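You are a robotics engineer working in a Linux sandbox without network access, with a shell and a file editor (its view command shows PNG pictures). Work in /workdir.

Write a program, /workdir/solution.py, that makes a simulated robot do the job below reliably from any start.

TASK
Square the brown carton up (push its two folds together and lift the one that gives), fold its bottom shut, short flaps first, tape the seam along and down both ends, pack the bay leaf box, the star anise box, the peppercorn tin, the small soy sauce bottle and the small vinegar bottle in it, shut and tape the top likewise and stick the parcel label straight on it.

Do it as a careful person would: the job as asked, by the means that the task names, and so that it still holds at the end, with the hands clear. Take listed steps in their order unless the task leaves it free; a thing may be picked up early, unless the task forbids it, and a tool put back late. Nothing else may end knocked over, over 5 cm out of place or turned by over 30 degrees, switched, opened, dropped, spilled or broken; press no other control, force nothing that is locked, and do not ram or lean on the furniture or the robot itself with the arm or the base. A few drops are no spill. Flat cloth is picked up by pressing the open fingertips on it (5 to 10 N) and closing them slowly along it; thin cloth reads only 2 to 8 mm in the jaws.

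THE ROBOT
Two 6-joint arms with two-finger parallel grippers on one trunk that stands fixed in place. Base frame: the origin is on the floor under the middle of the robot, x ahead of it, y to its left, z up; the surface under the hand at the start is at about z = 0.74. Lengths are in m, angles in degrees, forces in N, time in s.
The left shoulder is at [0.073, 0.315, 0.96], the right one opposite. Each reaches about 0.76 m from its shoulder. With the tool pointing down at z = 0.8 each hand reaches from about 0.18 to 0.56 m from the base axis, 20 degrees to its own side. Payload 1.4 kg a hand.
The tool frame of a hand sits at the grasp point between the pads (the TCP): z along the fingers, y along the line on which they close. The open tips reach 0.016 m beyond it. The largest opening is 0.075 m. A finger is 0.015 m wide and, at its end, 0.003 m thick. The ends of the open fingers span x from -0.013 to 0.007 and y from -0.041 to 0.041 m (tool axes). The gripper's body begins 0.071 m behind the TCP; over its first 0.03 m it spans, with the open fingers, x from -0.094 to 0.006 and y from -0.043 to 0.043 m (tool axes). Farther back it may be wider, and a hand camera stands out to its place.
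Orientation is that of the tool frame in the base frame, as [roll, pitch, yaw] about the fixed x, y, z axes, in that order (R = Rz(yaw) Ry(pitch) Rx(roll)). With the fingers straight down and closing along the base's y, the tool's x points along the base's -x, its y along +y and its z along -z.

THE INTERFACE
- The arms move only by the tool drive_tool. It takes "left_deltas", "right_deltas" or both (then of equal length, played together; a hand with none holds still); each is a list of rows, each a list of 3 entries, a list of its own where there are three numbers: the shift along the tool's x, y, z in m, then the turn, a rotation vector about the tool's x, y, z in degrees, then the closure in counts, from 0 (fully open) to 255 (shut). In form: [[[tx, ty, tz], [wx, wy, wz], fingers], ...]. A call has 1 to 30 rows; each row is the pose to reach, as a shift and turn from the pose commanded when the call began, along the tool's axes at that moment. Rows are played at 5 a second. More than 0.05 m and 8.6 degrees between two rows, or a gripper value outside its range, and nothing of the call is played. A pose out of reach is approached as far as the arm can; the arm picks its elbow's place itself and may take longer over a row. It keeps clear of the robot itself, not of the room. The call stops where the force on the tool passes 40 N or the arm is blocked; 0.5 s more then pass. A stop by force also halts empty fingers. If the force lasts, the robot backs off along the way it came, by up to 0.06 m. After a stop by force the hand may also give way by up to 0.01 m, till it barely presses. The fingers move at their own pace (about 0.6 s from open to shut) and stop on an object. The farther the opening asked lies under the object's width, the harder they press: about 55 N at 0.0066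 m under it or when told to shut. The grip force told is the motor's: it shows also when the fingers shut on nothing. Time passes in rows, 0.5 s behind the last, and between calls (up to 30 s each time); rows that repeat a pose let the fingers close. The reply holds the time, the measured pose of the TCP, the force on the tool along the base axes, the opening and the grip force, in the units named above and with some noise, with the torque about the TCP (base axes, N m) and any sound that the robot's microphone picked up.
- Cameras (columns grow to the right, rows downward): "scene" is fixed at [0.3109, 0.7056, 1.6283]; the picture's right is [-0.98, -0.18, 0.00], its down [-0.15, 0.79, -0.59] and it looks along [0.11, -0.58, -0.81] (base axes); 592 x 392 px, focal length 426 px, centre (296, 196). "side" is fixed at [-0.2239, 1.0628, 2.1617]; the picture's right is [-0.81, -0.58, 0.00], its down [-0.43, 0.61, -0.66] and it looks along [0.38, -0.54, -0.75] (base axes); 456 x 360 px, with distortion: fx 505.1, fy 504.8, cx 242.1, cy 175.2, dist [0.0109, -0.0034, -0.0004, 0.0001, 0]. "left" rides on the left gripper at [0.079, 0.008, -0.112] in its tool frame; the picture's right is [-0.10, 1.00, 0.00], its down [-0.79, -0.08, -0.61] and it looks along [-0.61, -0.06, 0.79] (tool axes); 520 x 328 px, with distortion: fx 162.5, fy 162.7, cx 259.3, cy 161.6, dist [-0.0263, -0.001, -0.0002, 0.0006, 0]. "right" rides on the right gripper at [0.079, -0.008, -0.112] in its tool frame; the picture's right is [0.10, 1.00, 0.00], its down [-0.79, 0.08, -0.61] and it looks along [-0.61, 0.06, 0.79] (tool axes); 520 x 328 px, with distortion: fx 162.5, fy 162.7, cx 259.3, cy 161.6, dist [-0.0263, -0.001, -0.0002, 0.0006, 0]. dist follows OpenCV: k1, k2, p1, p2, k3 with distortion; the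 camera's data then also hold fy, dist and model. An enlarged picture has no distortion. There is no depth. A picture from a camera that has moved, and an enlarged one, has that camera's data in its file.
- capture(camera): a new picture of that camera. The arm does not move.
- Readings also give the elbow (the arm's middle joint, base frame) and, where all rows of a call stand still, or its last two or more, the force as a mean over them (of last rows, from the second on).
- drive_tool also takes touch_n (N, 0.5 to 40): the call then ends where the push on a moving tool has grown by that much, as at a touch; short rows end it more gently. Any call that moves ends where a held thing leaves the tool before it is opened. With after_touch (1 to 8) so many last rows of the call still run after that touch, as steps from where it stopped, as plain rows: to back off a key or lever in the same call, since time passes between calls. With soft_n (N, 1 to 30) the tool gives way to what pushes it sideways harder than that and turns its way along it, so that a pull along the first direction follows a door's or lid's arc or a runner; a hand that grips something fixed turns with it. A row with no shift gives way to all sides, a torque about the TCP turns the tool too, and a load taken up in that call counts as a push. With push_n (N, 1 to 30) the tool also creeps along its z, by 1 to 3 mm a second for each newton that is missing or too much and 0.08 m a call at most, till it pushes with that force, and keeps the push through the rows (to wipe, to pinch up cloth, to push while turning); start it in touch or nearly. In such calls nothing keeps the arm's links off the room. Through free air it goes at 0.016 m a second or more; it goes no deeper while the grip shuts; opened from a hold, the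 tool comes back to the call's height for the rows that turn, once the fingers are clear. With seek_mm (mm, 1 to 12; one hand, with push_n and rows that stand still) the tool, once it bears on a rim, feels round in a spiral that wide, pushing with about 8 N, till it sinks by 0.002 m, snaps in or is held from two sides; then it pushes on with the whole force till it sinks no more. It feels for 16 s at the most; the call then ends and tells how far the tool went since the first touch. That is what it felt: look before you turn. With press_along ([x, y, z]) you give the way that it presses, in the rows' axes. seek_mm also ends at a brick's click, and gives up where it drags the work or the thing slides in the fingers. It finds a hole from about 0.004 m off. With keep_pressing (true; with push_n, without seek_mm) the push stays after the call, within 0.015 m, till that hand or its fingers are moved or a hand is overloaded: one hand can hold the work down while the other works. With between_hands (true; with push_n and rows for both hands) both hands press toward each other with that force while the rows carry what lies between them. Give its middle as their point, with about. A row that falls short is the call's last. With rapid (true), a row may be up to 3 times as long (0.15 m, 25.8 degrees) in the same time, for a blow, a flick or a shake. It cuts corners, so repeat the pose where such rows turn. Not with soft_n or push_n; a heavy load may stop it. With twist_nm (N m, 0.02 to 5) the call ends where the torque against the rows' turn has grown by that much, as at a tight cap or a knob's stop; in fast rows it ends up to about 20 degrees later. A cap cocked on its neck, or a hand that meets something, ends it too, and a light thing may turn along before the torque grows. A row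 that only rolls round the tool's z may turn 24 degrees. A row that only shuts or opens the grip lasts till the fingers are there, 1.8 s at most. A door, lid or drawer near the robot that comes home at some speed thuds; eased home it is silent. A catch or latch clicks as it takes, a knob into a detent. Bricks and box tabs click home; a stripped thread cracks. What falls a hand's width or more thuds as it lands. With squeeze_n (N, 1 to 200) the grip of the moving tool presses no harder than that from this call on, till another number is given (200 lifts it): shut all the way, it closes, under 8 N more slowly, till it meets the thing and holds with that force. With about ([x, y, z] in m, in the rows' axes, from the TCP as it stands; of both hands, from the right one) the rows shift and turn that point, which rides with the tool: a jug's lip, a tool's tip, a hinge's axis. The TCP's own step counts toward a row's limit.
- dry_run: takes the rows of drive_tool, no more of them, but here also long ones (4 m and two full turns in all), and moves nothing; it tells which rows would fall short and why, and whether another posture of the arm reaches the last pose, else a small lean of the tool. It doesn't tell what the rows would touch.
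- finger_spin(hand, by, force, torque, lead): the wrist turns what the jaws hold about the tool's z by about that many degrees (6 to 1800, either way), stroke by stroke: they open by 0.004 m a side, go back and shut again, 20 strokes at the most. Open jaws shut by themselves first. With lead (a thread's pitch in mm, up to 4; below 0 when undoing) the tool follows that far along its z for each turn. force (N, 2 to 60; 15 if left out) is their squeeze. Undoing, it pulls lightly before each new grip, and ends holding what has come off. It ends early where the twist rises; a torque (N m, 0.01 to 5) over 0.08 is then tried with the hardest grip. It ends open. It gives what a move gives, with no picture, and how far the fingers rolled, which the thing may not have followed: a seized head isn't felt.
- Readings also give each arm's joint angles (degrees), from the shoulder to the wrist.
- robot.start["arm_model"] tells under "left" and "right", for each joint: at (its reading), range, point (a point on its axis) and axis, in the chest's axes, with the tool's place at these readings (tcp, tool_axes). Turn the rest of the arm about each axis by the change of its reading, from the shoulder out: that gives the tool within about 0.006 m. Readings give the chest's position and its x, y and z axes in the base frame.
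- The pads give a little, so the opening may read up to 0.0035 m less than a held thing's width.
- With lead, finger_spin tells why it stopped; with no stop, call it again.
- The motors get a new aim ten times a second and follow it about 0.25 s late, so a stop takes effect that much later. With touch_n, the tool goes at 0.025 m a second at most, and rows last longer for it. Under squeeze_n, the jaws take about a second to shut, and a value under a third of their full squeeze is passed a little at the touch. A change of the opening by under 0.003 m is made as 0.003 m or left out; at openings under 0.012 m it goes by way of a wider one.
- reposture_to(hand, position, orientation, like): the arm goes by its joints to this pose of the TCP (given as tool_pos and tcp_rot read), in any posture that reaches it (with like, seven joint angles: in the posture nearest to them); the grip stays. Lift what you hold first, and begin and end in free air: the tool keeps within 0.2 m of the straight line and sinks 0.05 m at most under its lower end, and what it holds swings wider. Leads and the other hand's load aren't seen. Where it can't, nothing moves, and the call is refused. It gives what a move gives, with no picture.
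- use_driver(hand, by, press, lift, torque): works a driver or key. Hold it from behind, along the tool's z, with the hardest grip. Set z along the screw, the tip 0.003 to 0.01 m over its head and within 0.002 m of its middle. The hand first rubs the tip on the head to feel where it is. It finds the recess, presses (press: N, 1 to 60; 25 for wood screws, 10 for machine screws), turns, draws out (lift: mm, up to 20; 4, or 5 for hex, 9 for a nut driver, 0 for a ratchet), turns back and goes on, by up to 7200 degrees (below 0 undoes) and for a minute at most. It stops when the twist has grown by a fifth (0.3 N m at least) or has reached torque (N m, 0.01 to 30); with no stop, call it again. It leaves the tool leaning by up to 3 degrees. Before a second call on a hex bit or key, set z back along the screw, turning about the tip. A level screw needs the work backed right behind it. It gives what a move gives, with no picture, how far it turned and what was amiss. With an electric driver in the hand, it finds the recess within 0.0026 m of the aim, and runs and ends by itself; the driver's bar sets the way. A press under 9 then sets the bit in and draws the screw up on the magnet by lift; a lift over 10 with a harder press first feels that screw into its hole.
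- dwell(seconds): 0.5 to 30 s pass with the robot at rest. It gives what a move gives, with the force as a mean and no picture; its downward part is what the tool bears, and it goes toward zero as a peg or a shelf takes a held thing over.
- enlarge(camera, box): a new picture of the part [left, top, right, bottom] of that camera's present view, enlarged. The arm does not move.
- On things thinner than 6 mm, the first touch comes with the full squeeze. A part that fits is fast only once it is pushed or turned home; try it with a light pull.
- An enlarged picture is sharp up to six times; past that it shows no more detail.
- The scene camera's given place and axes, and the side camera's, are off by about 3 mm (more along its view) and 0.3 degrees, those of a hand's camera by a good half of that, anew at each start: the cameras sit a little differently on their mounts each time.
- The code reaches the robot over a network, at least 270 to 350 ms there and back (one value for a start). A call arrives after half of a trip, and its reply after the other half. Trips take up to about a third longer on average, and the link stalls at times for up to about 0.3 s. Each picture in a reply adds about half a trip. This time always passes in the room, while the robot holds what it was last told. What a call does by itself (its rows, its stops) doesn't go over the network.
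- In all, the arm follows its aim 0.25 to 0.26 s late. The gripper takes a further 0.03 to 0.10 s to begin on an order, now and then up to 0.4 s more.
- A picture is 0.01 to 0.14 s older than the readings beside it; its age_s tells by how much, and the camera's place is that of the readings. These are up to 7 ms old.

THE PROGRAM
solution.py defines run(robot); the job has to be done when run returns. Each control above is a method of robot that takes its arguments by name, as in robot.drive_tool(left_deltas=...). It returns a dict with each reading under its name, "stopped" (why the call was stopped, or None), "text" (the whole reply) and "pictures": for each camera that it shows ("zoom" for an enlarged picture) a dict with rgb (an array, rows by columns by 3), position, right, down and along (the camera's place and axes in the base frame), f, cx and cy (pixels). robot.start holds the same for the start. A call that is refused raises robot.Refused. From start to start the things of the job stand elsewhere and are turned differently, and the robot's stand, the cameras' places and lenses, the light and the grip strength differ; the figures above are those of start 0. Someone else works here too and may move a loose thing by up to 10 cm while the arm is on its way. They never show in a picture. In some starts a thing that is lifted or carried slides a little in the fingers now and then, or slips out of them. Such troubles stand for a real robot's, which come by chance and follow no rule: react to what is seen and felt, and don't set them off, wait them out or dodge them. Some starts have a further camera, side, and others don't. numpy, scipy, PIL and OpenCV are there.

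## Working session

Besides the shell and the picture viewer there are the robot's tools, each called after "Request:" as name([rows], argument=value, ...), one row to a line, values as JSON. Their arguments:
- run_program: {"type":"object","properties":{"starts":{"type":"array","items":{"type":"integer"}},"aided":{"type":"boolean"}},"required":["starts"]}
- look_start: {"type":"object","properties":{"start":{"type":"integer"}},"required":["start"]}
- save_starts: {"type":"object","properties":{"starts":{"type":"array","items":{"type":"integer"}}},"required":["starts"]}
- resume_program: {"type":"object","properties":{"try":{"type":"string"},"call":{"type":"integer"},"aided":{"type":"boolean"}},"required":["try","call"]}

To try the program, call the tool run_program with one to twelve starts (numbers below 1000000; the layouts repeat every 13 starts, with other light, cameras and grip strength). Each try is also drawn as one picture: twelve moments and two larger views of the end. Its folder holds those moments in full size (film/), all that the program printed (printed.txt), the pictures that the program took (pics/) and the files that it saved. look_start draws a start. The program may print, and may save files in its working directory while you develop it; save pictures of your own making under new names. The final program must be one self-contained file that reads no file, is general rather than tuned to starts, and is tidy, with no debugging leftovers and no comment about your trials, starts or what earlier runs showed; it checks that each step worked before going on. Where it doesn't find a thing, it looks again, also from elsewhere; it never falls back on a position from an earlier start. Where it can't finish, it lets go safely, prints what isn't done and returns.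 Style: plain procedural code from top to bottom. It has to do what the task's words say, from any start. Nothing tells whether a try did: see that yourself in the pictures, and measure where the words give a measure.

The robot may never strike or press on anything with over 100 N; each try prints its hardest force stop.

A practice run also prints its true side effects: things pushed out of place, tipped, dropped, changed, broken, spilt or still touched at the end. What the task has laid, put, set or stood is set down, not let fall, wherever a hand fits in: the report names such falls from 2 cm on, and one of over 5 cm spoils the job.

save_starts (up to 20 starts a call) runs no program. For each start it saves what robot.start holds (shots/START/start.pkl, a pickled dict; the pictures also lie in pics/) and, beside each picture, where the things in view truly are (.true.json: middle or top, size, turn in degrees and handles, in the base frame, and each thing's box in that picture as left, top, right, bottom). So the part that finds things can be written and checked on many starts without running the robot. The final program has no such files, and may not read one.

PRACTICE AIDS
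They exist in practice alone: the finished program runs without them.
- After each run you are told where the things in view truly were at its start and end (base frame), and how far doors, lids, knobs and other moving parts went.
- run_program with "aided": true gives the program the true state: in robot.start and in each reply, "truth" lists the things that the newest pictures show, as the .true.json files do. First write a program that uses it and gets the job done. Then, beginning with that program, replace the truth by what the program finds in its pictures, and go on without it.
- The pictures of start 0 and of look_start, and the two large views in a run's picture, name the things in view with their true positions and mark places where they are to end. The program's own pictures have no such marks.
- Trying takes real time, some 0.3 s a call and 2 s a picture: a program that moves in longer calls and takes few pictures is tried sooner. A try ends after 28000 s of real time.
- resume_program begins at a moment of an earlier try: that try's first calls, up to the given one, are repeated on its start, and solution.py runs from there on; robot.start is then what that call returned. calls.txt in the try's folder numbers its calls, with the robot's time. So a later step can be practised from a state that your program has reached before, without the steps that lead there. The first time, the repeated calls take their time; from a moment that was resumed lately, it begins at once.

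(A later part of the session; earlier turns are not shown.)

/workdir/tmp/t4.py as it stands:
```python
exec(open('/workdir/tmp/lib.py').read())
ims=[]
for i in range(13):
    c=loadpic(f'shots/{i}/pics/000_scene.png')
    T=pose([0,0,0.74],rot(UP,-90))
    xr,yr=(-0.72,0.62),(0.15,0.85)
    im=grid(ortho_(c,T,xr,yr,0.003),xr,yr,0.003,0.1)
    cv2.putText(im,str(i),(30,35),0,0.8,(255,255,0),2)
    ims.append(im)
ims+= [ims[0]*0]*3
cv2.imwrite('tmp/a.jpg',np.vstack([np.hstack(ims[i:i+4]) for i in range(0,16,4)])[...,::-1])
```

```bash
cd /workdir; for f in src/base.py src/kin.py src/move.py src/dbg.py; do echo "#### $f"; cat $f; done
```

```text
#### src/base.py
import math
import time
import numpy as np
import cv2
from scipy.spatial.transform import Rotation as Rot
from scipy.optimize import least_squares
np.set_printoptions(precision=4, suppress=True, linewidth=200)

HANDS = ("left", "right")
UP = np.array([0.0, 0.0, 1.0])
S = {}


def unit(v):
    v = np.asarray(v, float)
    return v / np.linalg.norm(v)


def rot(axis, deg):
    return Rot.from_rotvec(unit(axis) * math.radians(deg)).as_matrix()


def pose(p, R=None):
    T = np.eye(4)
    T[:3, 3] = p
    if R is not None:
        T[:3, :3] = R
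    return T


def inv(T):
    return pose(-T[:3, :3].T @ T[:3, 3], T[:3, :3].T)


def apply(T, p):
    return np.asarray(p, float) @ T[:3, :3].T + T[:3, 3]


def rotvec(R):
    return np.degrees(Rot.from_matrix(R).as_rotvec())


def aim(along, closing):
    z = unit(along)
    y = unit(np.asarray(closing, float) - z * np.dot(closing, z))
    return np.column_stack([np.cross(y, z), y, z])


def blend(A, B, s):
    w = Rot.from_matrix(A[:3, :3].T @ B[:3, :3]).as_rotvec()
    return pose(A[:3, 3] + s * (B[:3, 3] - A[:3, 3]), A[:3, :3] @ Rot.from_rotvec(w * s).as_matrix())


def read_pose(reply, hand):
    return pose(reply[hand + "_tool_pos"], Rot.from_euler("xyz", reply[hand + "_tcp_rot"], degrees=True).as_matrix())
#### src/kin.py


JOINTS = (0, 1, 3, 4, 5, 6)


def load_arms(start):
    chest = pose(start["chest position"], np.array(start["chest axes"], float).T)
    S["arm"] = {}
    for hand in HANDS:
        m = start["arm_model"][hand]
        tool = Rot.from_matrix(np.array(m["tool_axes"], float).T).as_matrix()
        S["arm"][hand] = dict(
            at=np.array([m["at"][j] for j in JOINTS], float),
            low=np.array([m["range"][j][0] for j in JOINTS], float),
            high=np.array([m["range"][j][1] for j in JOINTS], float),
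            point=[apply(chest, m["point"][j]) for j in JOINTS],
            axis=[chest[:3, :3] @ unit(m["axis"][j]) for j in JOINTS],
            tool=chest @ pose(m["tcp"], tool))


def forward(hand, q):
    arm = S["arm"][hand]
    R, t = np.eye(3), np.zeros(3)
    points, axes = [], []
    for a, p, d in zip(arm["axis"], arm["point"], np.radians(q - arm["at"])):
        points.append(R @ p + t)
        axes.append(R @ a)
        K = np.array([[0, -a[2], a[1]], [a[2], 0, -a[0]], [-a[1], a[0], 0]])
        Q = np.eye(3) + math.sin(d) * K + (1 - math.cos(d)) * K @ K
        t = t + R @ (p - Q @ p)
        R = R @ Q
    return pose(t, R) @ arm["tool"], np.array(points), np.array(axes)


def inverse(hand, T, q=None):
    """Joint angles for a tool pose, and the least distance of any joint from its ends (degrees)."""
    arm = S["arm"][hand]
    if q is None:
        side = 1 if hand == "left" else -1
        wrist = apply(T, [-0.044, 0, -0.13]) - arm["point"][0]
        q = np.array([-side * math.degrees(math.atan2(wrist[1], wrist[0])), 25, 95, 50, 90, 0], float)
    q = np.array(q, float)
    for _ in range(40):
        F, points, axes = forward(hand, q)
        e = np.r_[T[:3, 3] - F[:3, 3], 0.2 * Rot.from_matrix(T[:3, :3] @ F[:3, :3].T).as_rotvec()]
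        if e @ e < 1e-8:
            return q, float(min((q - arm["low"]).min(), (arm["high"] - q).min(), q[2] - 28))
        J = np.vstack([np.cross(axes, F[:3, 3] - points).T, 0.2 * axes.T])
        step = np.degrees(np.linalg.solve(J.T @ J + 1e-5 * np.eye(6), J.T @ e))
        q = q + step * min(1.0, 25 / np.abs(step).max())
        q[5] = (q[5] + 180) % 360 - 180
    return q, -99.0
#### src/move.py


OPEN, SHUT = 0, 255


def counts(width):
    return int(np.clip(round(255 * (1 - width / 0.075)), 0, 255))


def begin(robot):
    S["robot"] = robot
    S["reply"] = robot.start
    load_arms(robot.start)
    S["cmd"] = {h: read_pose(robot.start, h) for h in HANDS}
    S["grip"] = {h: OPEN for h in HANDS}


def here(hand):
    return read_pose(S["reply"], hand)


def joints(hand):
    return np.array(S["reply"][hand + "_joint angles"], float)[list(JOINTS)]


def width(hand):
    return S["reply"][hand + "_grip_width"]


def line(A, B, step=0.03, turn=7.0):
    n = max(1, math.ceil(np.linalg.norm(B[:3, 3] - A[:3, 3]) / step), math.ceil(np.linalg.norm(rotvec(A[:3, :3].T @ B[:3, :3])) / turn))
    return [blend(A, B, (i + 1) / n) for i in range(n)]


def play(paths, grips=None, **options):
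    """Plays lists of commanded poses, one list a hand; returns why it stopped, or None."""
    n = max(len(p) for p in paths.values())
    S["grip"].update(grips or {})
    fine = {hand: [] for hand in paths}
    for i in range(n):
        legs = {hand: ((fine[hand] or [S["cmd"][hand]])[-1], path[min(i, len(path) - 1)]) for hand, path in paths.items()}
        k = max(len(line(A, B, 0.045, 8.0)) for A, B in legs.values())
        for hand, (A, B) in legs.items():
            fine[hand] += [blend(A, B, (j + 1) / k) for j in range(k)]
    paths, n = fine, len(fine[hand])
    for first in range(0, n, 30):
        rows, ends = {}, {}
        for hand, path in paths.items():
            back = inv(S["cmd"][hand])
            part = [path[min(i, len(path) - 1)] for i in range(first, min(n, first + 30))]
            rows[hand + "_deltas"] = [[(back @ T)[:3, 3].tolist(), rotvec((back @ T)[:3, :3]).tolist(), S["grip"][hand]] for T in part]
            ends[hand] = part[-1]
        S["reply"] = S["robot"].drive_tool(**rows, **options)
        S["cmd"].update(ends)
        save_state()
        short = [l for l in S["reply"]["text"].split("\n") if "out of reach" in l]
        if S["reply"]["stopped"] or short:
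            for hand in paths:
                S["cmd"][hand] = here(hand)
            log("!! stopped", S["reply"]["stopped"], short)
            return S["reply"]["stopped"] or "out of reach"
    return None


def route(hand, goals, step=0.03, turn=7.0):
    path, last = [], S["cmd"][hand]
    for T in goals:
        path += line(last, T, step, turn)
        last = T
    return path


def go(hand, *goals, step=0.03, turn=7.0, grip=None, **options):
    return play({hand: route(hand, goals, step, turn)}, None if grip is None else {hand: grip}, **options)


def settle(hand, T, tries=2, near=0.0015):
    for _ in range(tries):
        M = here(hand)
        if np.linalg.norm(T[:3, 3] - M[:3, 3]) < near:
            break
        C = S["cmd"][hand]
        go(hand, pose(C[:3, 3] + T[:3, 3] - M[:3, 3], T[:3, :3] @ M[:3, :3].T @ C[:3, :3]))


def fingers(hand, grip, **options):
    play({hand: [S["cmd"][hand]] * 2}, {hand: grip}, **options)


def moved(T, d):
    return pose(T[:3, 3] + np.asarray(d, float), T[:3, :3])


def leaning(heading, tilt, roll=0.0):
    """Tool axes for fingers that lean from straight down toward a heading; roll 0 closes them crosswise."""
    return rot(UP, heading) @ rot([0, 1, 0], -tilt) @ np.diag([-1.0, 1, -1]) @ rot(UP, roll)


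def heading(hand, p):
    d = np.asarray(p, float) - S["arm"][hand]["point"][0]
    return math.degrees(math.atan2(d[1], d[0]))
#### src/dbg.py


LOG = open("log.txt", "w")
SHOTS = []


def log(*a):
    print(*a, file=LOG, flush=True)


def state(tag, *hands):
    r = S["reply"]
    s = f"[{tag}] t={r['time_s']} stop={r['stopped']}"
    for h in hands:
        M, C = here(h), S["cmd"][h]
        s += f"\n   {h} p={M[:3,3]} lag={(M[:3,3]-C[:3,3])*1000} rlag={np.round(rotvec(M[:3,:3]@C[:3,:3].T),1)} F={r[h+'_contact_force']} T={r[h+'_wrist_torque']} w={r[h+'_grip_width']} q={joints(h)}"
    log(s)


def cam_project(c, p):
    d = np.asarray(p, float) - c["position"]
    return np.array([c["cx"] + c["f"] * (d @ c["right"]) / (d @ c["along"]), c["cy"] + c["f"] * (d @ c["down"]) / (d @ c["along"])]), d @ c["along"]


def note_truth(r):
    for t in r.get("truth") or []:
        S.setdefault("truth", {})[t["name"]] = t
    S["fresh"] = {t["name"]: t for t in r.get("truth") or []}


def shot(tag, cam="scene", p=None, radius=0.2, box=None):
    robot = S["robot"]
    if p is not None:
        c = S["fixed"][cam]
        uv, z = cam_project(c, p)
        h, w = c["shape"]
        ry = min(c["f"] * radius / z, h / 2 - 1)
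        rx = min(ry * w / h, w / 2 - 1)
        uv = np.clip(uv, [rx, ry], [w - rx, h - ry])
        box = [uv[0] - rx, uv[1] - ry, uv[0] + rx, uv[1] + ry]
    if box is None:
        r = robot.capture(camera=cam)
        pic = r["pictures"][cam]
    else:
        r = robot.enlarge(camera=cam, box=[int(round(b)) for b in box])
        pic = r["pictures"]["zoom"]
    note_truth(r)
    im = cv2.resize(np.ascontiguousarray(pic["rgb"][..., ::-1]), (592, 392))
    cv2.putText(im, tag, (4, 16), cv2.FONT_HERSHEY_SIMPLEX, 0.55, (0, 255, 255), 2)
    SHOTS.append(im)
    for k in range(0, len(SHOTS), 9):
        ims = SHOTS[k:k + 9]
        n = 3 if len(ims) > 4 else 2
        ims = ims + [np.zeros_like(im)] * (-len(ims) % n)
        cv2.imwrite(f"m{k//9}.jpg", np.vstack([np.hstack(ims[i:i + n]) for i in range(0, len(ims), n)]), [1, 90])
    return pic


def tr(*keys):
    out = []
    for n, t in S["fresh"].items():
        if any(k in n for k in keys) and "inside" not in n:
            if "now" in t:
                out.append(f"{n.replace('brown carton ','')}={t['now']}")
            else:
                out.append(f"{n} c={t['centre']} yaw={t['yaw']} tilt={t['tilt']} z={t.get('foot_top_z')} {t.get('handles','')}")
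    log("   truth:", "; ".join(out))


def dbg_begin(robot, fixed=None):
    import pickle
    S["fixed"] = {}
    for cam in ("scene", "side"):
        pic = (robot.start.get("pictures") or {}).get(cam)
        if pic is None:
            try:
                r = robot.capture(camera=cam)
                pic = r["pictures"][cam]
                note_truth(r)
            except Exception as e:
                continue
        S["fixed"][cam] = dict(pic, shape=pic["rgb"].shape[:2])
    note_truth(robot.start)


def save_state():
    import pickle, copy
    S["history"] = S.get("history", {})
    S["history"][S["reply"]["time_s"]] = copy.deepcopy({k: v for k, v in S.items() if k not in ("robot", "reply", "history", "fixed", "fresh")})
    pickle.dump((S["history"], S.get("fixed")), open("state.pkl", "wb"))


def resume(robot, name):
    import pickle
    hist, fixed = pickle.load(open(f"/workdir/runs/{name}/state.pkl", "rb"))
    S["robot"] = robot
    S["reply"] = robot.start if "left_tool_pos" in robot.start else robot.dwell(seconds=0.5)
    t = max(k for k in hist if k <= S["reply"]["time_s"] + 0.05)
    S.update(hist[t])
    S["fixed"] = fixed
    S["fresh"] = {}
    log("resumed at", S["reply"]["time_s"], "state of", t)
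```

```bash
cd /workdir; for f in src/body.py src/box.py src/gun0.py exp/common.py exp/t4.py; do echo "#### $f"; cat $f; done
```

```text
#### src/body.py


TIP = np.array([-0.003, 0.0, 0.016])
WRIST = np.array([-0.044, 0.0, -0.1663])
UPPER, FORE, KNEE, NECK = 0.264, 0.245, 0.06, 0.0741


def postures(hand, P, R):
    """Joint angles, distances from the joints' ends and the places of the joints, for many tool poses at once."""
    arm = S["arm"][hand]
    side = 1 if hand == "left" else -1
    foot, level = arm["point"][0], arm["point"][1][2]
    W = P + R @ WRIST
    h = np.arctan2(W[:, 1] - foot[1], W[:, 0] - foot[0])
    out = np.column_stack([np.cos(h), np.sin(h), 0 * h])
    across = np.column_stack([-np.sin(h), np.cos(h), 0 * h])
    along = R[:, :, 2]
    yaw = np.arcsin(np.clip((along * across).sum(1), -1, 1))
    pitch = np.arctan2(-along[:, 2], (along * out).sum(1))
    neck = out * np.cos(pitch)[:, None] - UP * np.sin(pitch)[:, None]
    top = np.cross(neck, across)
    roll = np.arctan2((R[:, :, 1] * top).sum(1), -(R[:, :, 0] * top).sum(1))
    shoulder = np.array([foot[0], foot[1], level]) + 0.02 * out
    joint4 = W - NECK * neck
    r, z = ((joint4 - shoulder) * out).sum(1), joint4[:, 2] - level
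    span, fore = np.hypot(r, z), math.hypot(FORE, KNEE)
    bend = np.arccos(np.clip((span ** 2 - UPPER ** 2 - fore ** 2) / (2 * UPPER * fore), -1, 1))
    lean = np.arctan2(r, z) - np.arctan2(fore * np.sin(bend), UPPER + fore * np.cos(bend))
    third = bend + math.atan2(KNEE, FORE)
    q = np.degrees(np.column_stack([-side * h, lean, third, pitch - lean - third + math.pi / 2, math.pi / 2 + side * yaw, -side * roll]))
    room = np.minimum(np.minimum(q - arm["low"], arm["high"] - q).min(1), q[:, 2] - 30)
    elbow = shoulder + UPPER * (out * np.sin(lean)[:, None] + UP * np.cos(lean)[:, None])
    knee = elbow + KNEE * (out * np.sin(lean + third - math.pi / 2)[:, None] + UP * np.cos(lean + third - math.pi / 2)[:, None])
    return q, room, dict(shoulder=shoulder, elbow=elbow, knee=knee, joint4=joint4, wrist=W, top=top, across=across)


def inverse(hand, T, q=None):
    q, room, _ = postures(hand, T[None, :3, 3], T[None, :3, :3])
    return q[0], float(room[0])


def beads(a, b, radius, radius_b=None, n=None):
    n = n or max(2, math.ceil(np.linalg.norm(np.subtract(b, a)) / max(radius, 0.012)) + 1)
    return np.column_stack([np.linspace(a, b, n), np.linspace(radius, radius_b or radius, n)])


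def hand_balls(opening):
    """Balls (x, y, z, radius) that fill the gripper and its camera, in the tool frame."""
    parts = []
    for side in (-1, 1):
        y = side * opening / 2
        parts.append(beads([0.003, y + side * 0.002, 0.014], [-0.005, y + side * 0.013, -0.062], 0.002, 0.012, 7))
        parts.append(beads([-0.009, y + side * 0.002, 0.014], [-0.076, y + side * 0.013, -0.062], 0.002, 0.012, 8))
        parts.append(beads([-0.016, y + side * 0.007, -0.02], [-0.04, y + side * 0.013, -0.062], 0.007, 0.012, 3))
    for x in (-0.008, -0.044, -0.080):
        parts.append(beads([x, -0.031, -0.086], [x, 0.031, -0.086], 0.016, n=4))
    parts.append(beads([-0.044, 0, -0.115], [-0.044, 0, -0.17], 0.033))
    parts.append(beads([0.0, 0, -0.125], [0.06, 0, -0.12], 0.008, n=5))
    parts.append([[0.085, 0, -0.119, 0.021]])
    return np.vstack(parts)


def arm_balls(at):
    """Balls that fill the arm's links, for the joint places of many postures."""
    middles = [at["wrist"] + 0.045 * at["top"], at["wrist"] + 0.065 * at["top"], at["joint4"] + 0.012 * at["across"], at["joint4"] - 0.012 * at["across"],
               (at["joint4"] + at["wrist"]) / 2 + 0.02 * at["top"], at["elbow"]]
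    radii = [0.036, 0.036, 0.04, 0.04, 0.033, 0.055]
    for s in np.linspace(0.15, 1, 6):
        middles.append(at["joint4"] + s * (at["knee"] - at["joint4"]))
        radii.append(0.037)
    return np.stack(middles, 1), np.array(radii)


def block(T, low, high):
    """A box between two corners of frame T, as (the inverse of its middle's pose, half sizes)."""
    low, high = np.asarray(low, float), np.asarray(high, float)
    return inv(T @ pose((low + high) / 2)), np.abs(high - low) / 2


def gaps(middles, blocks):
    """Distances from points to the nearest block."""
    flat = middles.reshape(-1, 3).astype(np.float32)
    least = np.full(len(flat), 1.0, np.float32)
    for back, half in blocks:
        d = np.abs(flat @ back[:3, :3].T.astype(np.float32) + back[:3, 3].astype(np.float32)) - half.astype(np.float32)
        inside = np.minimum(np.maximum(np.maximum(d[:, 0], d[:, 1]), d[:, 2]), 0)
        d = np.maximum(d, 0)
        least = np.minimum(least, np.sqrt(np.einsum("ij,ij->i", d, d)) + inside)
    return least.reshape(middles.shape[:-1])


def outline(hand, T):
    """A few big balls round a hand and its forearm, for the other hand to keep off."""
    own = np.array([[-0.006, 0, -0.002, 0.018], [-0.02, 0, -0.035, 0.032], [-0.044, 0, -0.08, 0.06], [-0.044, 0, -0.14, 0.038], [0.03, 0, -0.122, 0.02], [0.085, 0, -0.119, 0.022]])
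    middles, radii = arm_balls(postures(hand, T[None, :3, 3], T[None, :3, :3])[2])
    return np.vstack([np.column_stack([apply(T, own[:, :3]), own[:, 3]]), np.column_stack([middles[0], radii])])


SHELF = block(np.eye(4), [-0.15, -0.45, 0.86], [0.15, 0.45, 0.9])
POLE = block(np.eye(4), [-0.06, -0.05, 0.9], [0.06, 0.05, 1.8])


def ease(hand, P, R, blocks, balls=None, opening=0.0, load=None):
    """For many tool poses, how freely the arm takes them: 1 with room to spare, 0 at a joint's end or a touch."""
    q, room, at = postures(hand, P, R)
    score = np.minimum(room / 14, 1)
    fit = np.flatnonzero(score > -0.5)
    if len(fit):
        own = hand_balls(opening)
        reach = np.linalg.norm(np.abs(own[:, :3]) - [0, opening / 2, 0], axis=1) * 0 + np.hypot(own[:, 0] - TIP[0], own[:, 2] - TIP[2])
        slack = np.clip(0.022 - 0.25 * reach, 0, 1)
        if load is not None:
            own, slack = np.vstack([own, load[:, :4]]), np.r_[slack, load[:, 4]]
        links, radii = arm_balls({k: v[fit] for k, v in at.items()})
        middles = np.concatenate([P[fit, None] + own[:, :3] @ R[fit].transpose(0, 2, 1), links], 1)
        radii, slack = np.r_[own[:, 3], radii], np.r_[slack, 0 * radii]
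        clear = (gaps(middles, list(blocks) + [SHELF, POLE]) - radii + slack).min(1)
        for ball in balls if balls is not None else []:
            clear = np.minimum(clear, (np.linalg.norm(middles - ball[:3], axis=2) - radii).min(1) - ball[3] - 0.005)
        score[fit] = np.minimum(score[fit], clear / 0.02)
    return score


def attitudes(ahead):
    """Tool axes spread evenly over what a wrist can do when its arm points along a heading."""
    ways = [(0, 0)] + [(h, tilt) for tilt in range(12, 97, 12) for h in np.linspace(-180, 180, round(30 * math.sin(math.radians(tilt))), endpoint=False)
                       if tilt * -math.cos(math.radians(h)) < 25]
    return np.array([rot(UP, ahead + h) @ rot([0, 1, 0], -tilt) @ rot(UP, -h) @ np.diag([-1.0, 1, -1]) @ rot(UP, roll) for h, tilt in ways for roll in range(-120, 121, 15)])


def plan(hand, stops, wish=None, stiff=1.0, opening=0.0, point=TIP):
    """Tool poses that take the fingertips through stops (place, blocks, balls) with the most room and little turning."""
    R = attitudes(heading(hand, np.mean([stop[0] for stop in stops], 0)))
    flat = R.reshape(len(R), 9).astype(np.float32)
    turn = np.degrees(np.arccos(np.clip((flat @ flat.T - 1) / 2, -1, 1)))
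    step = stiff * ((turn / 60) ** 2 + turn / 150) + 50 * (turn > 32)
    total, came, scores = None, [], []
    for i, (place, blocks, balls) in enumerate(stops):
        score = ease(hand, place - R @ point, R, blocks, balls, opening)
        cost = 4 * (1 - score) ** 2 + 20 * (score < 0) + (wish(i, R) if wish else 0)
        if total is not None:
            through = total[:, None] + step
            came.append(through.argmin(0))
            cost = cost + through.min(0)
        total = cost
        scores.append(score)
    picks = [int(total.argmin())]
    for back in came[::-1]:
        picks.insert(0, int(back[picks[0]]))
    return [pose(stop[0] - R[k] @ point, R[k]) for stop, k in zip(stops, picks)], min(score[k] for score, k in zip(scores, picks))
#### src/box.py


TABLE = 0.74
HALF = np.array([0.11, 0.075, 0.0505])
CARD, FLAP, SHORT_FLAP = 0.0035, 0.076, 0.0735
FLAPS = {"left": (1, 0), "right": (-1, 0), "back": (0, 1), "front": (0, -1)}


def flap_frame(B, name, end, angle):
    """Frame on a flap's hinge: x along it, y outward from the flap's face, z toward its free edge."""
    a, b = FLAPS[name]
    out = np.array([a, b, 0.0])
    up = np.array([0, 0, float(end)])
    c, s = math.cos(math.radians(angle)), math.sin(math.radians(angle))
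    z, y = c * up - s * out, c * out + s * up
    return B @ pose(out * HALF + up * (HALF[2] - (CARD if a else 0)), np.column_stack([np.cross(y, z), y, z]))


def carton_blocks(B, top, bottom):
    """The walls and flaps of the squared carton, the flaps at angles (short, long) or one angle each."""
    blocks = []
    for name, (a, b) in FLAPS.items():
        wide = HALF[1] if a else HALF[0]
        blocks.append(block(flap_frame(B, name, 1, 0), [-wide, 0, -2 * HALF[2] + (2 * CARD if a else 0)], [wide, CARD, 0]))
        for end, angles in ((1, top), (-1, bottom)):
            angle = angles[name] if isinstance(angles, dict) else angles[0 if a else 1]
            blocks.append(block(flap_frame(B, name, end, angle), [-wide + 0.003, 0, 0], [wide - 0.003, CARD, SHORT_FLAP if a else FLAP]))
    return blocks


def on_flap(B, name, end, angle, along=0.0, radius=0.055, off=0.003):
    return apply(flap_frame(B, name, end, angle), [along, CARD + off, radius])
#### src/gun0.py


STIFF = np.array([80.0, 80, 80, 10, 10, 10])
GRASP = pose([-0.062, -0.017, -0.003], leaning(0, 42))
ROLLER = np.array([0.1415, -0.0505, 0])
def gun_frame(t):
    return pose(t['centre'], rot(UP, t['yaw']))
def gun_at(roller, head, alpha):
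    R = rot(UP, head) @ rot([0,1,0], alpha) @ rot([1,0,0], 90)
    return pose(np.asarray(roller) - R @ ROLLER, R)
def loaded(hand, T, forces):
    q, m = inverse(hand, T, joints(hand))
    F, p, a = forward(hand, q)
    tau = sum(np.cross(a, np.asarray(at) - p) @ np.asarray(f, float) for at, f in forces)
    qc = q - np.degrees(tau / STIFF)
    arm = S['arm'][hand]
    m = min(m, (qc - arm['low']).min(), (arm['high'] - qc).min())
    if m < 1: log('!! margin', m, q, qc)
    return forward(hand, qc)[0]
def gun_cmd(G, push=(0,0,0)):
    return loaded('right', G @ GRASP, [(apply(G,[0.02,0,-0.003]), [0,0,-4.0]), (apply(G,ROLLER), -np.asarray(push,float))])
def gun_now():
    return here('right') @ inv(GRASP)
def gstate(tag):
    G = gun_now(); r=S['reply']
    log(f"[{tag}] t={r['time_s']} stop={r['stopped']} roller={apply(G,ROLLER)} nose={G[:3,0]} n={G[:3,2]} F={r['right_contact_force']} w={r['right_grip_width']}", [l for l in r['text'].split('\n') if not l.startswith(('left','right_','right joints','chest','time'))])
def resume_cmd(hand, T):
    S['cmd'][hand] = T
#### exp/common.py

TABLE=0.74
def tool(z, xdir):
    z=unit(z); x=unit(np.asarray(xdir,float)-z*np.dot(xdir,z))
    return np.column_stack([x,np.cross(z,x),z])
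def tip(p,R,off=(-0.003,0,0.016)):
    return pose(np.asarray(p,float)-R@np.array(off),R)
def pushc(hand,T,f=(0,0,0)):
    return loaded(hand,T,[(T[:3,3],-np.asarray(f,float))])
def tips(tag,*hands):
    r=S['reply']
    log(f"[{tag}] t={r['time_s']}", *[f"{h} tip={apply(here(h),[-0.003,0,0.016])} lag={np.round((here(h)[:3,3]-S['cmd'][h][:3,3])*1000)} F={r[h+'_contact_force']} w={r[h+'_grip_width']}" for h in hands], [l for l in r['text'].split('\n') if not l.startswith(('left','right','chest','time'))] or '')
def ctr():
    out=[]
    for n,t in S['fresh'].items():
        if n=='brown carton': out.insert(0,f"c={t['centre']} yaw={t['yaw']} tilt={t['tilt']} z={t['foot_top_z']}")
        elif 'now' in t: out.append(''.join(w[0] for w in n.split()[2:]).replace('f','F',1 if 'front' in n else 0)+f"={t['now']:.0f}")
        elif 'carton' in n and 'inside' not in n: out.append(str(t))
    log('   truth', ' '.join(out))
def true_box():
    t=S['truth']['brown carton']; i=S['truth'].get('brown carton inside'); log('   T',t,i)
def flat_frame():
    t=S['truth']['brown carton']
    return pose([t['centre'][0],t['centre'][1],TABLE],rot(UP,t['yaw']+90))
def lying(C):
    return C@pose([0,0,0.0785],np.array([[0,0,1.],[1,0,0],[0,1,0]]))
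def true_blocks():
    out=[block(np.eye(4),[0.22,-1,0.6],[1.2,1,TABLE])]
    for k,t in S['truth'].items():
        if 'size' in t and 'centre' in t and 'carton' not in k:
            h=np.array(t['size'])/2; out.append(block(pose(t['centre'],rot(UP,t['yaw'])),-h,h))
    out.append(block(pose([0.64,0.03,TABLE],rot([0,1,0],25)),[0,-0.2,0],[0.02,0.2,0.28]))
    return out
def pinchR(s,psi,eps,roll=0,Rc=np.eye(3)):
    e=np.array([math.cos(math.radians(eps)),0,-math.sin(math.radians(eps))])
    z=math.cos(math.radians(psi))*np.array([0,-s,0])+math.sin(math.radians(psi))*e
    return Rc@tool(z,e)@rot(UP,roll)
SIDES=(('left',1),('right',-1))
def both(goals,step=0.025,turn=7,**o):
    rs={h:route(h,g,step,turn) for h,g in goals.items()}
    return play(rs,**o)
def two(tag,p,r=0.22):
    shot(tag,'scene',p,r); a=dict(S['fresh']); shot(tag,'side',p,r*1.1); S['fresh']={**a,**S['fresh']}; log(tag); ctr()
def flapgrip(hinge,eps,beta,flip,along=0,r=0.05,yaw=0):
    Rz=rot(UP,yaw)
    e=Rz@np.array([math.cos(math.radians(eps)),0,-math.sin(math.radians(eps))]); v=Rz@np.array([0,1.,0]); n=np.cross(e,v)
    z=math.cos(math.radians(beta))*e+math.sin(math.radians(beta))*v
    return pose(np.asarray(hinge)-r*e+along*v,aim(z,flip*n))
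def one(tag,cam,p,r=0.22):
    shot(tag,cam,p,r); log(tag); ctr()
def short_grip(eps,w=0.0,deep=0.015):
    c,s=math.cos(math.radians(eps)),math.sin(math.radians(eps))
    return pose([0.11175,w,-0.1205+deep],tool([0,-s,c],[0,c,s]))
def stand_path(c0,yaw0,c1,yaw1,n=30,lift=0.012):
    out=[]
    for i in range(n+1):
        s=i/n; a=90*s; sy=s*s*(3-2*s)
        h=0.1265*math.sin(math.radians(a))+0.0785*math.cos(math.radians(a))+lift*min(1,4*s)
        xy=np.array(c0[:2])+(np.array(c1[:2])-c0[:2])*s
        out.append(pose([*xy,TABLE+h],rot(UP,yaw0+(yaw1-yaw0)*sy)@rot([0,1,0],a)@np.array([[0,0,1.],[1,0,0],[0,1,0]])))
    return out
def tipz(h): return apply(here(h),[-0.003,0,0.016])[2]-TABLE
def peek(cam='scene'):
    note_truth(S['robot'].capture(camera=cam))
def shear():
    f=S['fresh']
    for n in ('left','right'):
        if f'brown carton {n} wall' in f: return f[f'brown carton {n} wall']['now']
    return 180-f['brown carton back wall']['now']
def square_up(hold=120,goal=0.45):
    robot=S['robot']; U=-0.02
    C=flat_frame(); Rc=C[:3,:3]; S['C']=C
    RL=Rc@tool([0.3,-0.9,-1],[-1,0,0]); RR=Rc@tool([0.3,0.65,-1],[-1,0,0])
    def L(v,w): return tip(apply(C,[U,v,w]),RL)
    def R(v,w): return tip(apply(C,[U,v,w]),RR)
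    play({'left':route('left',[L(0.13,0.15),L(0.13,0.03)],0.025),'right':route('right',[R(-0.25,0.15),R(-0.27,0.03)],0.025)},{'left':SHUT,'right':SHUT})
    play({'left':route('left',[L(0.13,-0.006)],0.008),'right':route('right',[R(-0.275,-0.006)],0.008)}); tips('down','left','right')
    zl,zr=tipz('left'),tipz('right'); d=C[:3,1]; h=0.008
    play({'left':route('left',[L(0.125,zl+0.002),L(0.104,zl)],0.005),'right':route('right',[R(-0.275,zr+h+0.003),R(-0.266,zr+h+0.003)],0.005)})
    for k in range(3):
        go('right',moved(S['cmd']['right'],0.006*d+UP*(zr+h-tipz('right'))))
    log('h',tipz('right')-zr); tips('touch','left','right')
    sh=np.array([max(0,goal-C[0,3]),0,0])
    if sh[0]>0.005:
        play({h:route(h,[moved(S['cmd'][h],sh)],0.005) for h in HANDS})
        go('right',moved(S['cmd']['right'],UP*(zr+h-tipz('right')))); log('h',tipz('right')-zr)
    TL,TR=here('left'),here('right')
    play({'left':route('left',[pushc('left',TL,-6*d-2*UP)],0.005),'right':route('right',[pushc('right',TR,7*d)],0.005)})
    for f in (13,18,24):
        play({'right':route('right',[pushc('right',moved(TR,0.035*UP+0.002*d),f*d-0.05*f*UP)],0.008),'left':route('left',[pushc('left',TL,-0.85*f*d-2*UP)],0.008)})
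        peek(); th=shear(); log('f',f,th)
        if th>5: break
    def arc(a): return pose(TR[:3,3]+0.15*(1-math.cos(math.radians(a)))*d+(0.15*math.sin(math.radians(a))-0.005-0.012*min(a,90)/90)*UP,rot(Rc[:,0],min(a,70)*0.3)@TR[:3,:3])
    A=np.arange(17.5,124,2.5)
    path=[pushc('right',arc(a),max(3,8-a*0.05)*(d*math.cos(math.radians(min(a,40)*0.6))-UP*math.sin(math.radians(min(a,40)*0.6)))) for a in A]
    lpath=[pushc('left',tip(apply(TL,[-0.003,0,0.016]),rot(Rc[:,0],-np.clip(a-60,0,12))@TL[:3,:3]),-4*d-3*UP) for a in A]
    play({'right':path,'left':lpath}); tips('over','left','right'); peek(); ctr()
    for k in range(0,hold,30): robot.dwell(seconds=30)
    play({'right':[arc(a) for a in np.arange(115,35,-5)]}); peek(); ctr()
def roof_grip(eps,beta,flip,along=0.0,deep=0.012):
    """tool pose in the box frame for a grip on the back bottom flap; flap bent out by eps"""
    c,s=math.cos(math.radians(eps)),math.sin(math.radians(eps))
    e=np.array([0,-s,c]); v=np.array([1.,0,0]); n=np.cross(e,v)
    z=math.cos(math.radians(beta))*e+math.sin(math.radians(beta))*v
    return pose([along,0.0768,-0.1265+deep],aim(z,flip*n))
#### exp/t4.py

def run(robot):
    begin(robot); dbg_begin(robot)
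    square_up(120)
    C=flat_frame(); th=shear(); c=apply(C,[0,0,0.0785])
    B=lying(C)@pose([-0.15*math.cos(math.radians(th)),-0.15*(1-math.sin(math.radians(th))),0])
    G=lambda e: roof_grip(e,50,-1,-0.04)
    pre=B@pose([0,0,-0.055])@G(32)
    both({'left':[moved(S['cmd']['left'],[0,0.04,0.1]),pose([0.3,0.4,0.98],leaning(0,10))],'right':[moved(S['cmd']['right'],[-0.03,-0.05,0.04]),moved(pre,[0,-0.16,0.0]),pre]},grips={'right':counts(0.055)})
    one('before','scene',c)
    go('right',B@G(32),step=0.008); one('at','scene',c)
    fingers('right',SHUT,squeeze_n=20); tips('shut','right'); one('shut','scene',c)
    path=stand_path(B[:2,3],S['truth']['brown carton']['yaw']+90,(0.42,0.02),0,24)
    es=np.interp(range(25),[0,8,24],[32,10,0])
    for k in range(0,24,6):
        play({'right':[path[i]@G(es[i]) for i in range(k+1,k+7)]}); tips(f'k{k}','right'); one(f'k{k}','scene',c+[0,0,0.05])
    go('right',moved(S['cmd']['right'],-0.014*UP),step=0.004); one('down','scene',c+[0,0,0.05])
    fingers('right',counts(0.03)); go('right',moved(S['cmd']['right'],0.05*UP)); one('free','scene',c+[0,0,0.05])
```

```bash
cd /workdir; ls runs | tail -5; ls runs/032_start13; cat runs/032_start13/calls.txt | cut -c1-150; cat runs/032_start13/log.txt; cat tmp/lib.py; cat tmp/lay.py
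```

```text
029_start0
030_start13
030_start26
031_start0
032_start13
calls.txt
film
film.png
log.txt
m0.jpg
pics
printed.txt
solution.py
state.pkl
1 4.9 s drive_tool
2 6.7 s drive_tool
3 9.3 s drive_tool
4 10.3 s drive_tool
5 11.3 s drive_tool
6 12.3 s drive_tool
7 14.6 s drive_tool
8 15.5 s drive_tool
9 17.8 s drive_tool
10 20.0 s drive_tool
11 20.3 s capture
12 21.9 s drive_tool
13 22.2 s capture
14 29.2 s drive_tool
15 32.8 s drive_tool
16 33.1 s capture
17 64.1 s dwell
18 94.9 s dwell
19 125.7 s dwell
20 156.5 s dwell
21 160.6 s drive_tool
22 160.9 s capture
23 166.3 s drive_tool
24 166.6 s enlarge
25 168.2 s drive_tool
26 168.6 s enlarge
27 173.1 s drive_tool
28 173.4 s enlarge
29 176.2 s drive_tool
30 176.5 s enlarge
31 178.7 s drive_tool
32 179.0 s enlarge
33 181.2 s drive_tool
34 181.5 s enlarge
35 183.7 s drive_tool
36 184.0 s enlarge
37 185.8 s drive_tool
38 186.1 s enlarge
39 187.7 s drive_tool
40 188.9 s drive_tool
41 189.2 s enlarge
[down] t=6.7 left tip=[0.4016 0.1777 0.7487] lag=[ 0.  1. 15.] F=[-5.3, 4.3, 11.1] w=0.0 right tip=[ 0.396  -0.2275  0.7421] lag=[2. 0. 8.] F=[-1.9, -0.3, 4.7] w=0.0 
h 0.006873537702764332
[touch] t=12.3 left tip=[0.4041 0.1566 0.751 ] lag=[3. 5. 2.] F=[0.7, 5.1, 3.1] w=0.0 right tip=[ 0.3936 -0.2135  0.749 ] lag=[ -1. -12.  -5.] F=[1.4, -5.6, -0.4] w=0.0 
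h 0.01058568886979816
f 13 2.0
f 18 18.1
[over] t=32.8 left tip=[0.4076 0.1593 0.7489] lag=[5. 8. 5.] F=[1.0, 4.2, 4.0] w=0.0 right tip=[0.4249 0.0222 0.8701] lag=[-1. -5.  5.] F=[-3.5, -4.4, 3.1] w=0.0 
   truth c=[0.44, 0.033, 0.75] yaw=-84.0 tilt=4 z=[0.74, 0.76] lw=134 rw=134 lbf=0 rbf=-0 ltf=1 bw=46 rtf=-0 bbf=0
   truth c=[0.441, 0.033, 0.742] yaw=-84.0 tilt=0 z=[0.74, 0.743] lw=90 lbf=-0 rbf=0 ltf=1 Fbf=0 Ftf=0 bw=90
!! stopped None ['right hand out of reach, approached as far as the arm can: row 22 (row 22: joint 3 at its end (1 is at the shoulder); short by 0.009 m and 8.0 degrees)']
before
   truth c=[0.441, 0.033, 0.742] yaw=-84.0 tilt=0 z=[0.74, 0.743] rbf=0 rw=90 bbf=0 Fbf=0 bw=90 rtf=0 lbf=-0
!! stopped None ['right hand out of reach, approached as far as the arm can: row 2 (row 2: joint 3 at its end (1 is at the shoulder); short by 0.009 m and 1.0 degrees)']
at
   truth c=[0.441, 0.033, 0.742] yaw=-84.0 tilt=0 z=[0.74, 0.743] rbf=0 rw=90 bbf=0 bw=90 Fbf=0 rtf=0 lbf=-0
[shut] t=173.1 right tip=[ 0.3009 -0.1687  0.894 ] lag=[2. 1. 1.] F=[1.1, -0.4, 0.3] w=0.0 
shut
   truth c=[0.441, 0.033, 0.742] yaw=-84.0 tilt=0 z=[0.74, 0.743] rbf=0 rw=90 bbf=0 bw=90 Fbf=0 rtf=0 lbf=-0
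[k0] t=176.2 right tip=[ 0.3683 -0.0006  0.9778] lag=[ 0.  1. -5.] F=[2.3, 2.2, -1.6] w=0.0 
k0
   truth c=[0.474, 0.084, 0.742] yaw=-92.0 tilt=0 z=[0.74, 0.743] bbf=0 rbf=1 bw=89 rw=91 btf=0 rtf=0 Fbf=0 lbf=-0
[k6] t=178.7 right tip=[0.4084 0.0006 1.0269] lag=[-2.  1.  1.] F=[-3.9, -1.0, -1.5] w=0.0 
k6
   truth c=[0.474, 0.084, 0.742] yaw=-92.0 tilt=0 z=[0.74, 0.743] bbf=0 bw=89 rbf=1 rw=91 btf=0 rtf=0 lbf=-0 Fbf=0
[k12] t=181.2 right tip=[ 0.454  -0.0011  1.0284] lag=[-2.  1.  2.] F=[-5.5, -3.0, -3.7] w=0.0 
k12
   truth c=[0.474, 0.084, 0.742] yaw=-92.0 tilt=0 z=[0.74, 0.743] bw=89 bbf=0 btf=0 rw=91 rbf=1 rtf=0 lbf=-0 lw=91
[k18] t=183.7 right tip=[ 0.4967 -0.0036  0.9891] lag=[-0.  2.  4.] F=[-8.2, -2.4, -3.5] w=0.0 
k18
   truth c=[0.474, 0.084, 0.742] yaw=-92.0 tilt=0 z=[0.74, 0.743] bw=89 btf=0 rw=91 rtf=0 bbf=0 rbf=1 lbf=-0 Ftf=0
down
   truth c=[0.474, 0.084, 0.742] yaw=-92.0 tilt=0 z=[0.74, 0.743] bw=89 btf=0 rw=91 rtf=0 bbf=0 rbf=1 Ftf=0 lbf=-0
free
   truth c=[0.474, 0.084, 0.742] yaw=-92.0 tilt=0 z=[0.74, 0.743] bw=89 btf=0 bbf=0 rw=91 rtf=0 rbf=1 lbf=-0 lw=91
import pickle,sys
exec(open('/workdir/src/base.py').read())
exec(open('/workdir/src/kin.py').read())
st=pickle.load(open('/workdir/shots/0/start.pkl','rb'))
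load_arms(st)
import json,glob
def loadpic(path):
    c=json.load(open(path.replace('.png','.json')))
    c={k:(np.array(v) if isinstance(v,list) else v) for k,v in c.items()}
    c['rgb']=cv2.imread(path)[...,::-1].copy()
    return c
def ray_(c,u,v):
    return c['along']+c['right']*(u-c['cx'])/c['f']+c['down']*(v-c['cy'])/c['f']
def onz(c,u,v,z):
    d=ray_(c,u,v); return c['position']+d*(z-c['position'][2])/d[2]
def proj_(c,P):
    d=np.asarray(P,float)-c['position']; z=d@c['along']
    x,y=d@c['right']/z,d@c['down']/z
    if 'dist' in c:
        k1,k2,p1,p2,k3=c['dist']; r2=x*x+y*y; s=1+k1*r2+k2*r2*r2
        x,y=x*s+2*p1*x*y+p2*(r2+2*x*x),y*s+p1*(r2+2*y*y)+2*p2*x*y
    return np.stack([c['cx']+c['f']*x,c['cy']+c.get('fy',c['f'])*y],-1)
def ortho_(c,T,xr,yr,res):
    xs=np.arange(xr[0],xr[1],res); ys=np.arange(yr[1],yr[0],-res)
    X,Y=np.meshgrid(xs,ys); P=apply(T,np.stack([X,Y,0*X],-1))
    uv=proj_(c,P).astype(np.float32)
    return cv2.remap(c['rgb'],uv[...,0],uv[...,1],cv2.INTER_CUBIC)
def grid(im,xr,yr,res,step=0.02):
    im=np.ascontiguousarray(im)
    for x in np.arange(math.ceil(xr[0]/step)*step,xr[1],step):
        u=int(round((x-xr[0])/res)); im[::4,min(u,im.shape[1]-1)]=(0,255,255); cv2.putText(im,f'{x*1000:.0f}',(u+1,10),0,0.35,(255,255,255),1)
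    for y in np.arange(math.ceil(yr[0]/step)*step,yr[1],step):
        v=int(round((yr[1]-y)/res)); im[min(v,im.shape[0]-1),::4]=(0,255,255); cv2.putText(im,f'{y*1000:.0f}',(1,v-1),0,0.35,(255,255,255),1)
    return im
exec(open('/workdir/src/move.py').read()); exec(open("/workdir/src/body.py").read()); exec(open("/workdir/src/box.py").read()); exec(open('/workdir/src/gun0.py').read()); exec(open('/workdir/exp/common.py').read())
exec(open('/workdir/tmp/lib.py').read())
def layout(n):
    D={}
    for f in glob.glob(f'/workdir/shots/{n}/pics/*.true.json'):
        for t in json.load(open(f))['things']: D[t['name']]=t
    if 'brown carton' not in D:
        t=D['brown carton inside']; D['brown carton']=dict(centre=list(np.round(np.array(t['top'])+rot(UP,t['yaw']+90)@[0.044,0,-0.076],3)),yaw=t['yaw'])
    return D
if __name__=='__main__':
  ims=[]
  for n in range(13):
    D=layout(n); s=pickle.load(open(f'/workdir/shots/{n}/start.pkl','rb'))
    im=np.full((330,480,3),255,np.uint8)
    def px(p): return (int(240-p[1]*350),int(320-p[0]*350))
    def rect(c,size,yaw,col):
        P=[np.array(c[:2])+(rot(UP,yaw)@np.array([a*size[0]/2,b*size[1]/2,0]))[:2] for a,b in((1,1),(1,-1),(-1,-1),(-1,1))]
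        cv2.polylines(im,[np.array([px(p) for p in P])],True,col,1)
    for k,t in D.items():
        if 'size' in t and 'centre' in t and 'carton' not in k: rect(t['centre'],t['size'],t['yaw'],(200,0,0))
    t=D['brown carton']; R=rot(UP,t['yaw']+90); rect(t['centre'],[0.22,0.253],t['yaw'],(0,100,200)); rect(np.array(t['centre'])-0.075*R[:,1],[0.37,0.253],t['yaw'],(0,160,250))
    for y in (0.3,-0.3): cv2.circle(im,px((0.06,y)),4,(0,0,0),-1); cv2.circle(im,px((0.06,y)),int(0.47*350),(200,200,200),1)
    cv2.putText(im,f"{n} z0={t['centre'][2]} chest={s['chest position']}",(4,14),0,0.4,(0,0,0),1)
    ims.append(im)
    print(n,t['centre'],t['yaw']+90,'gun',[(t['centre'][:2],t['yaw']) for k,t in D.items() if 'gun' in k],'tray' ,D.get('goods tray',{}).get('centre'),D.get('bay leaf box',{}).get('yaw'),list(s['pictures']),np.round(s['pictures']['scene']['position'],2))
  ims+=[np.zeros_like(im)]*3
  cv2.imwrite('/workdir/tmp/a.png',np.vstack([np.hstack(ims[i:i+4]) for i in range(0,16,4)]))
```

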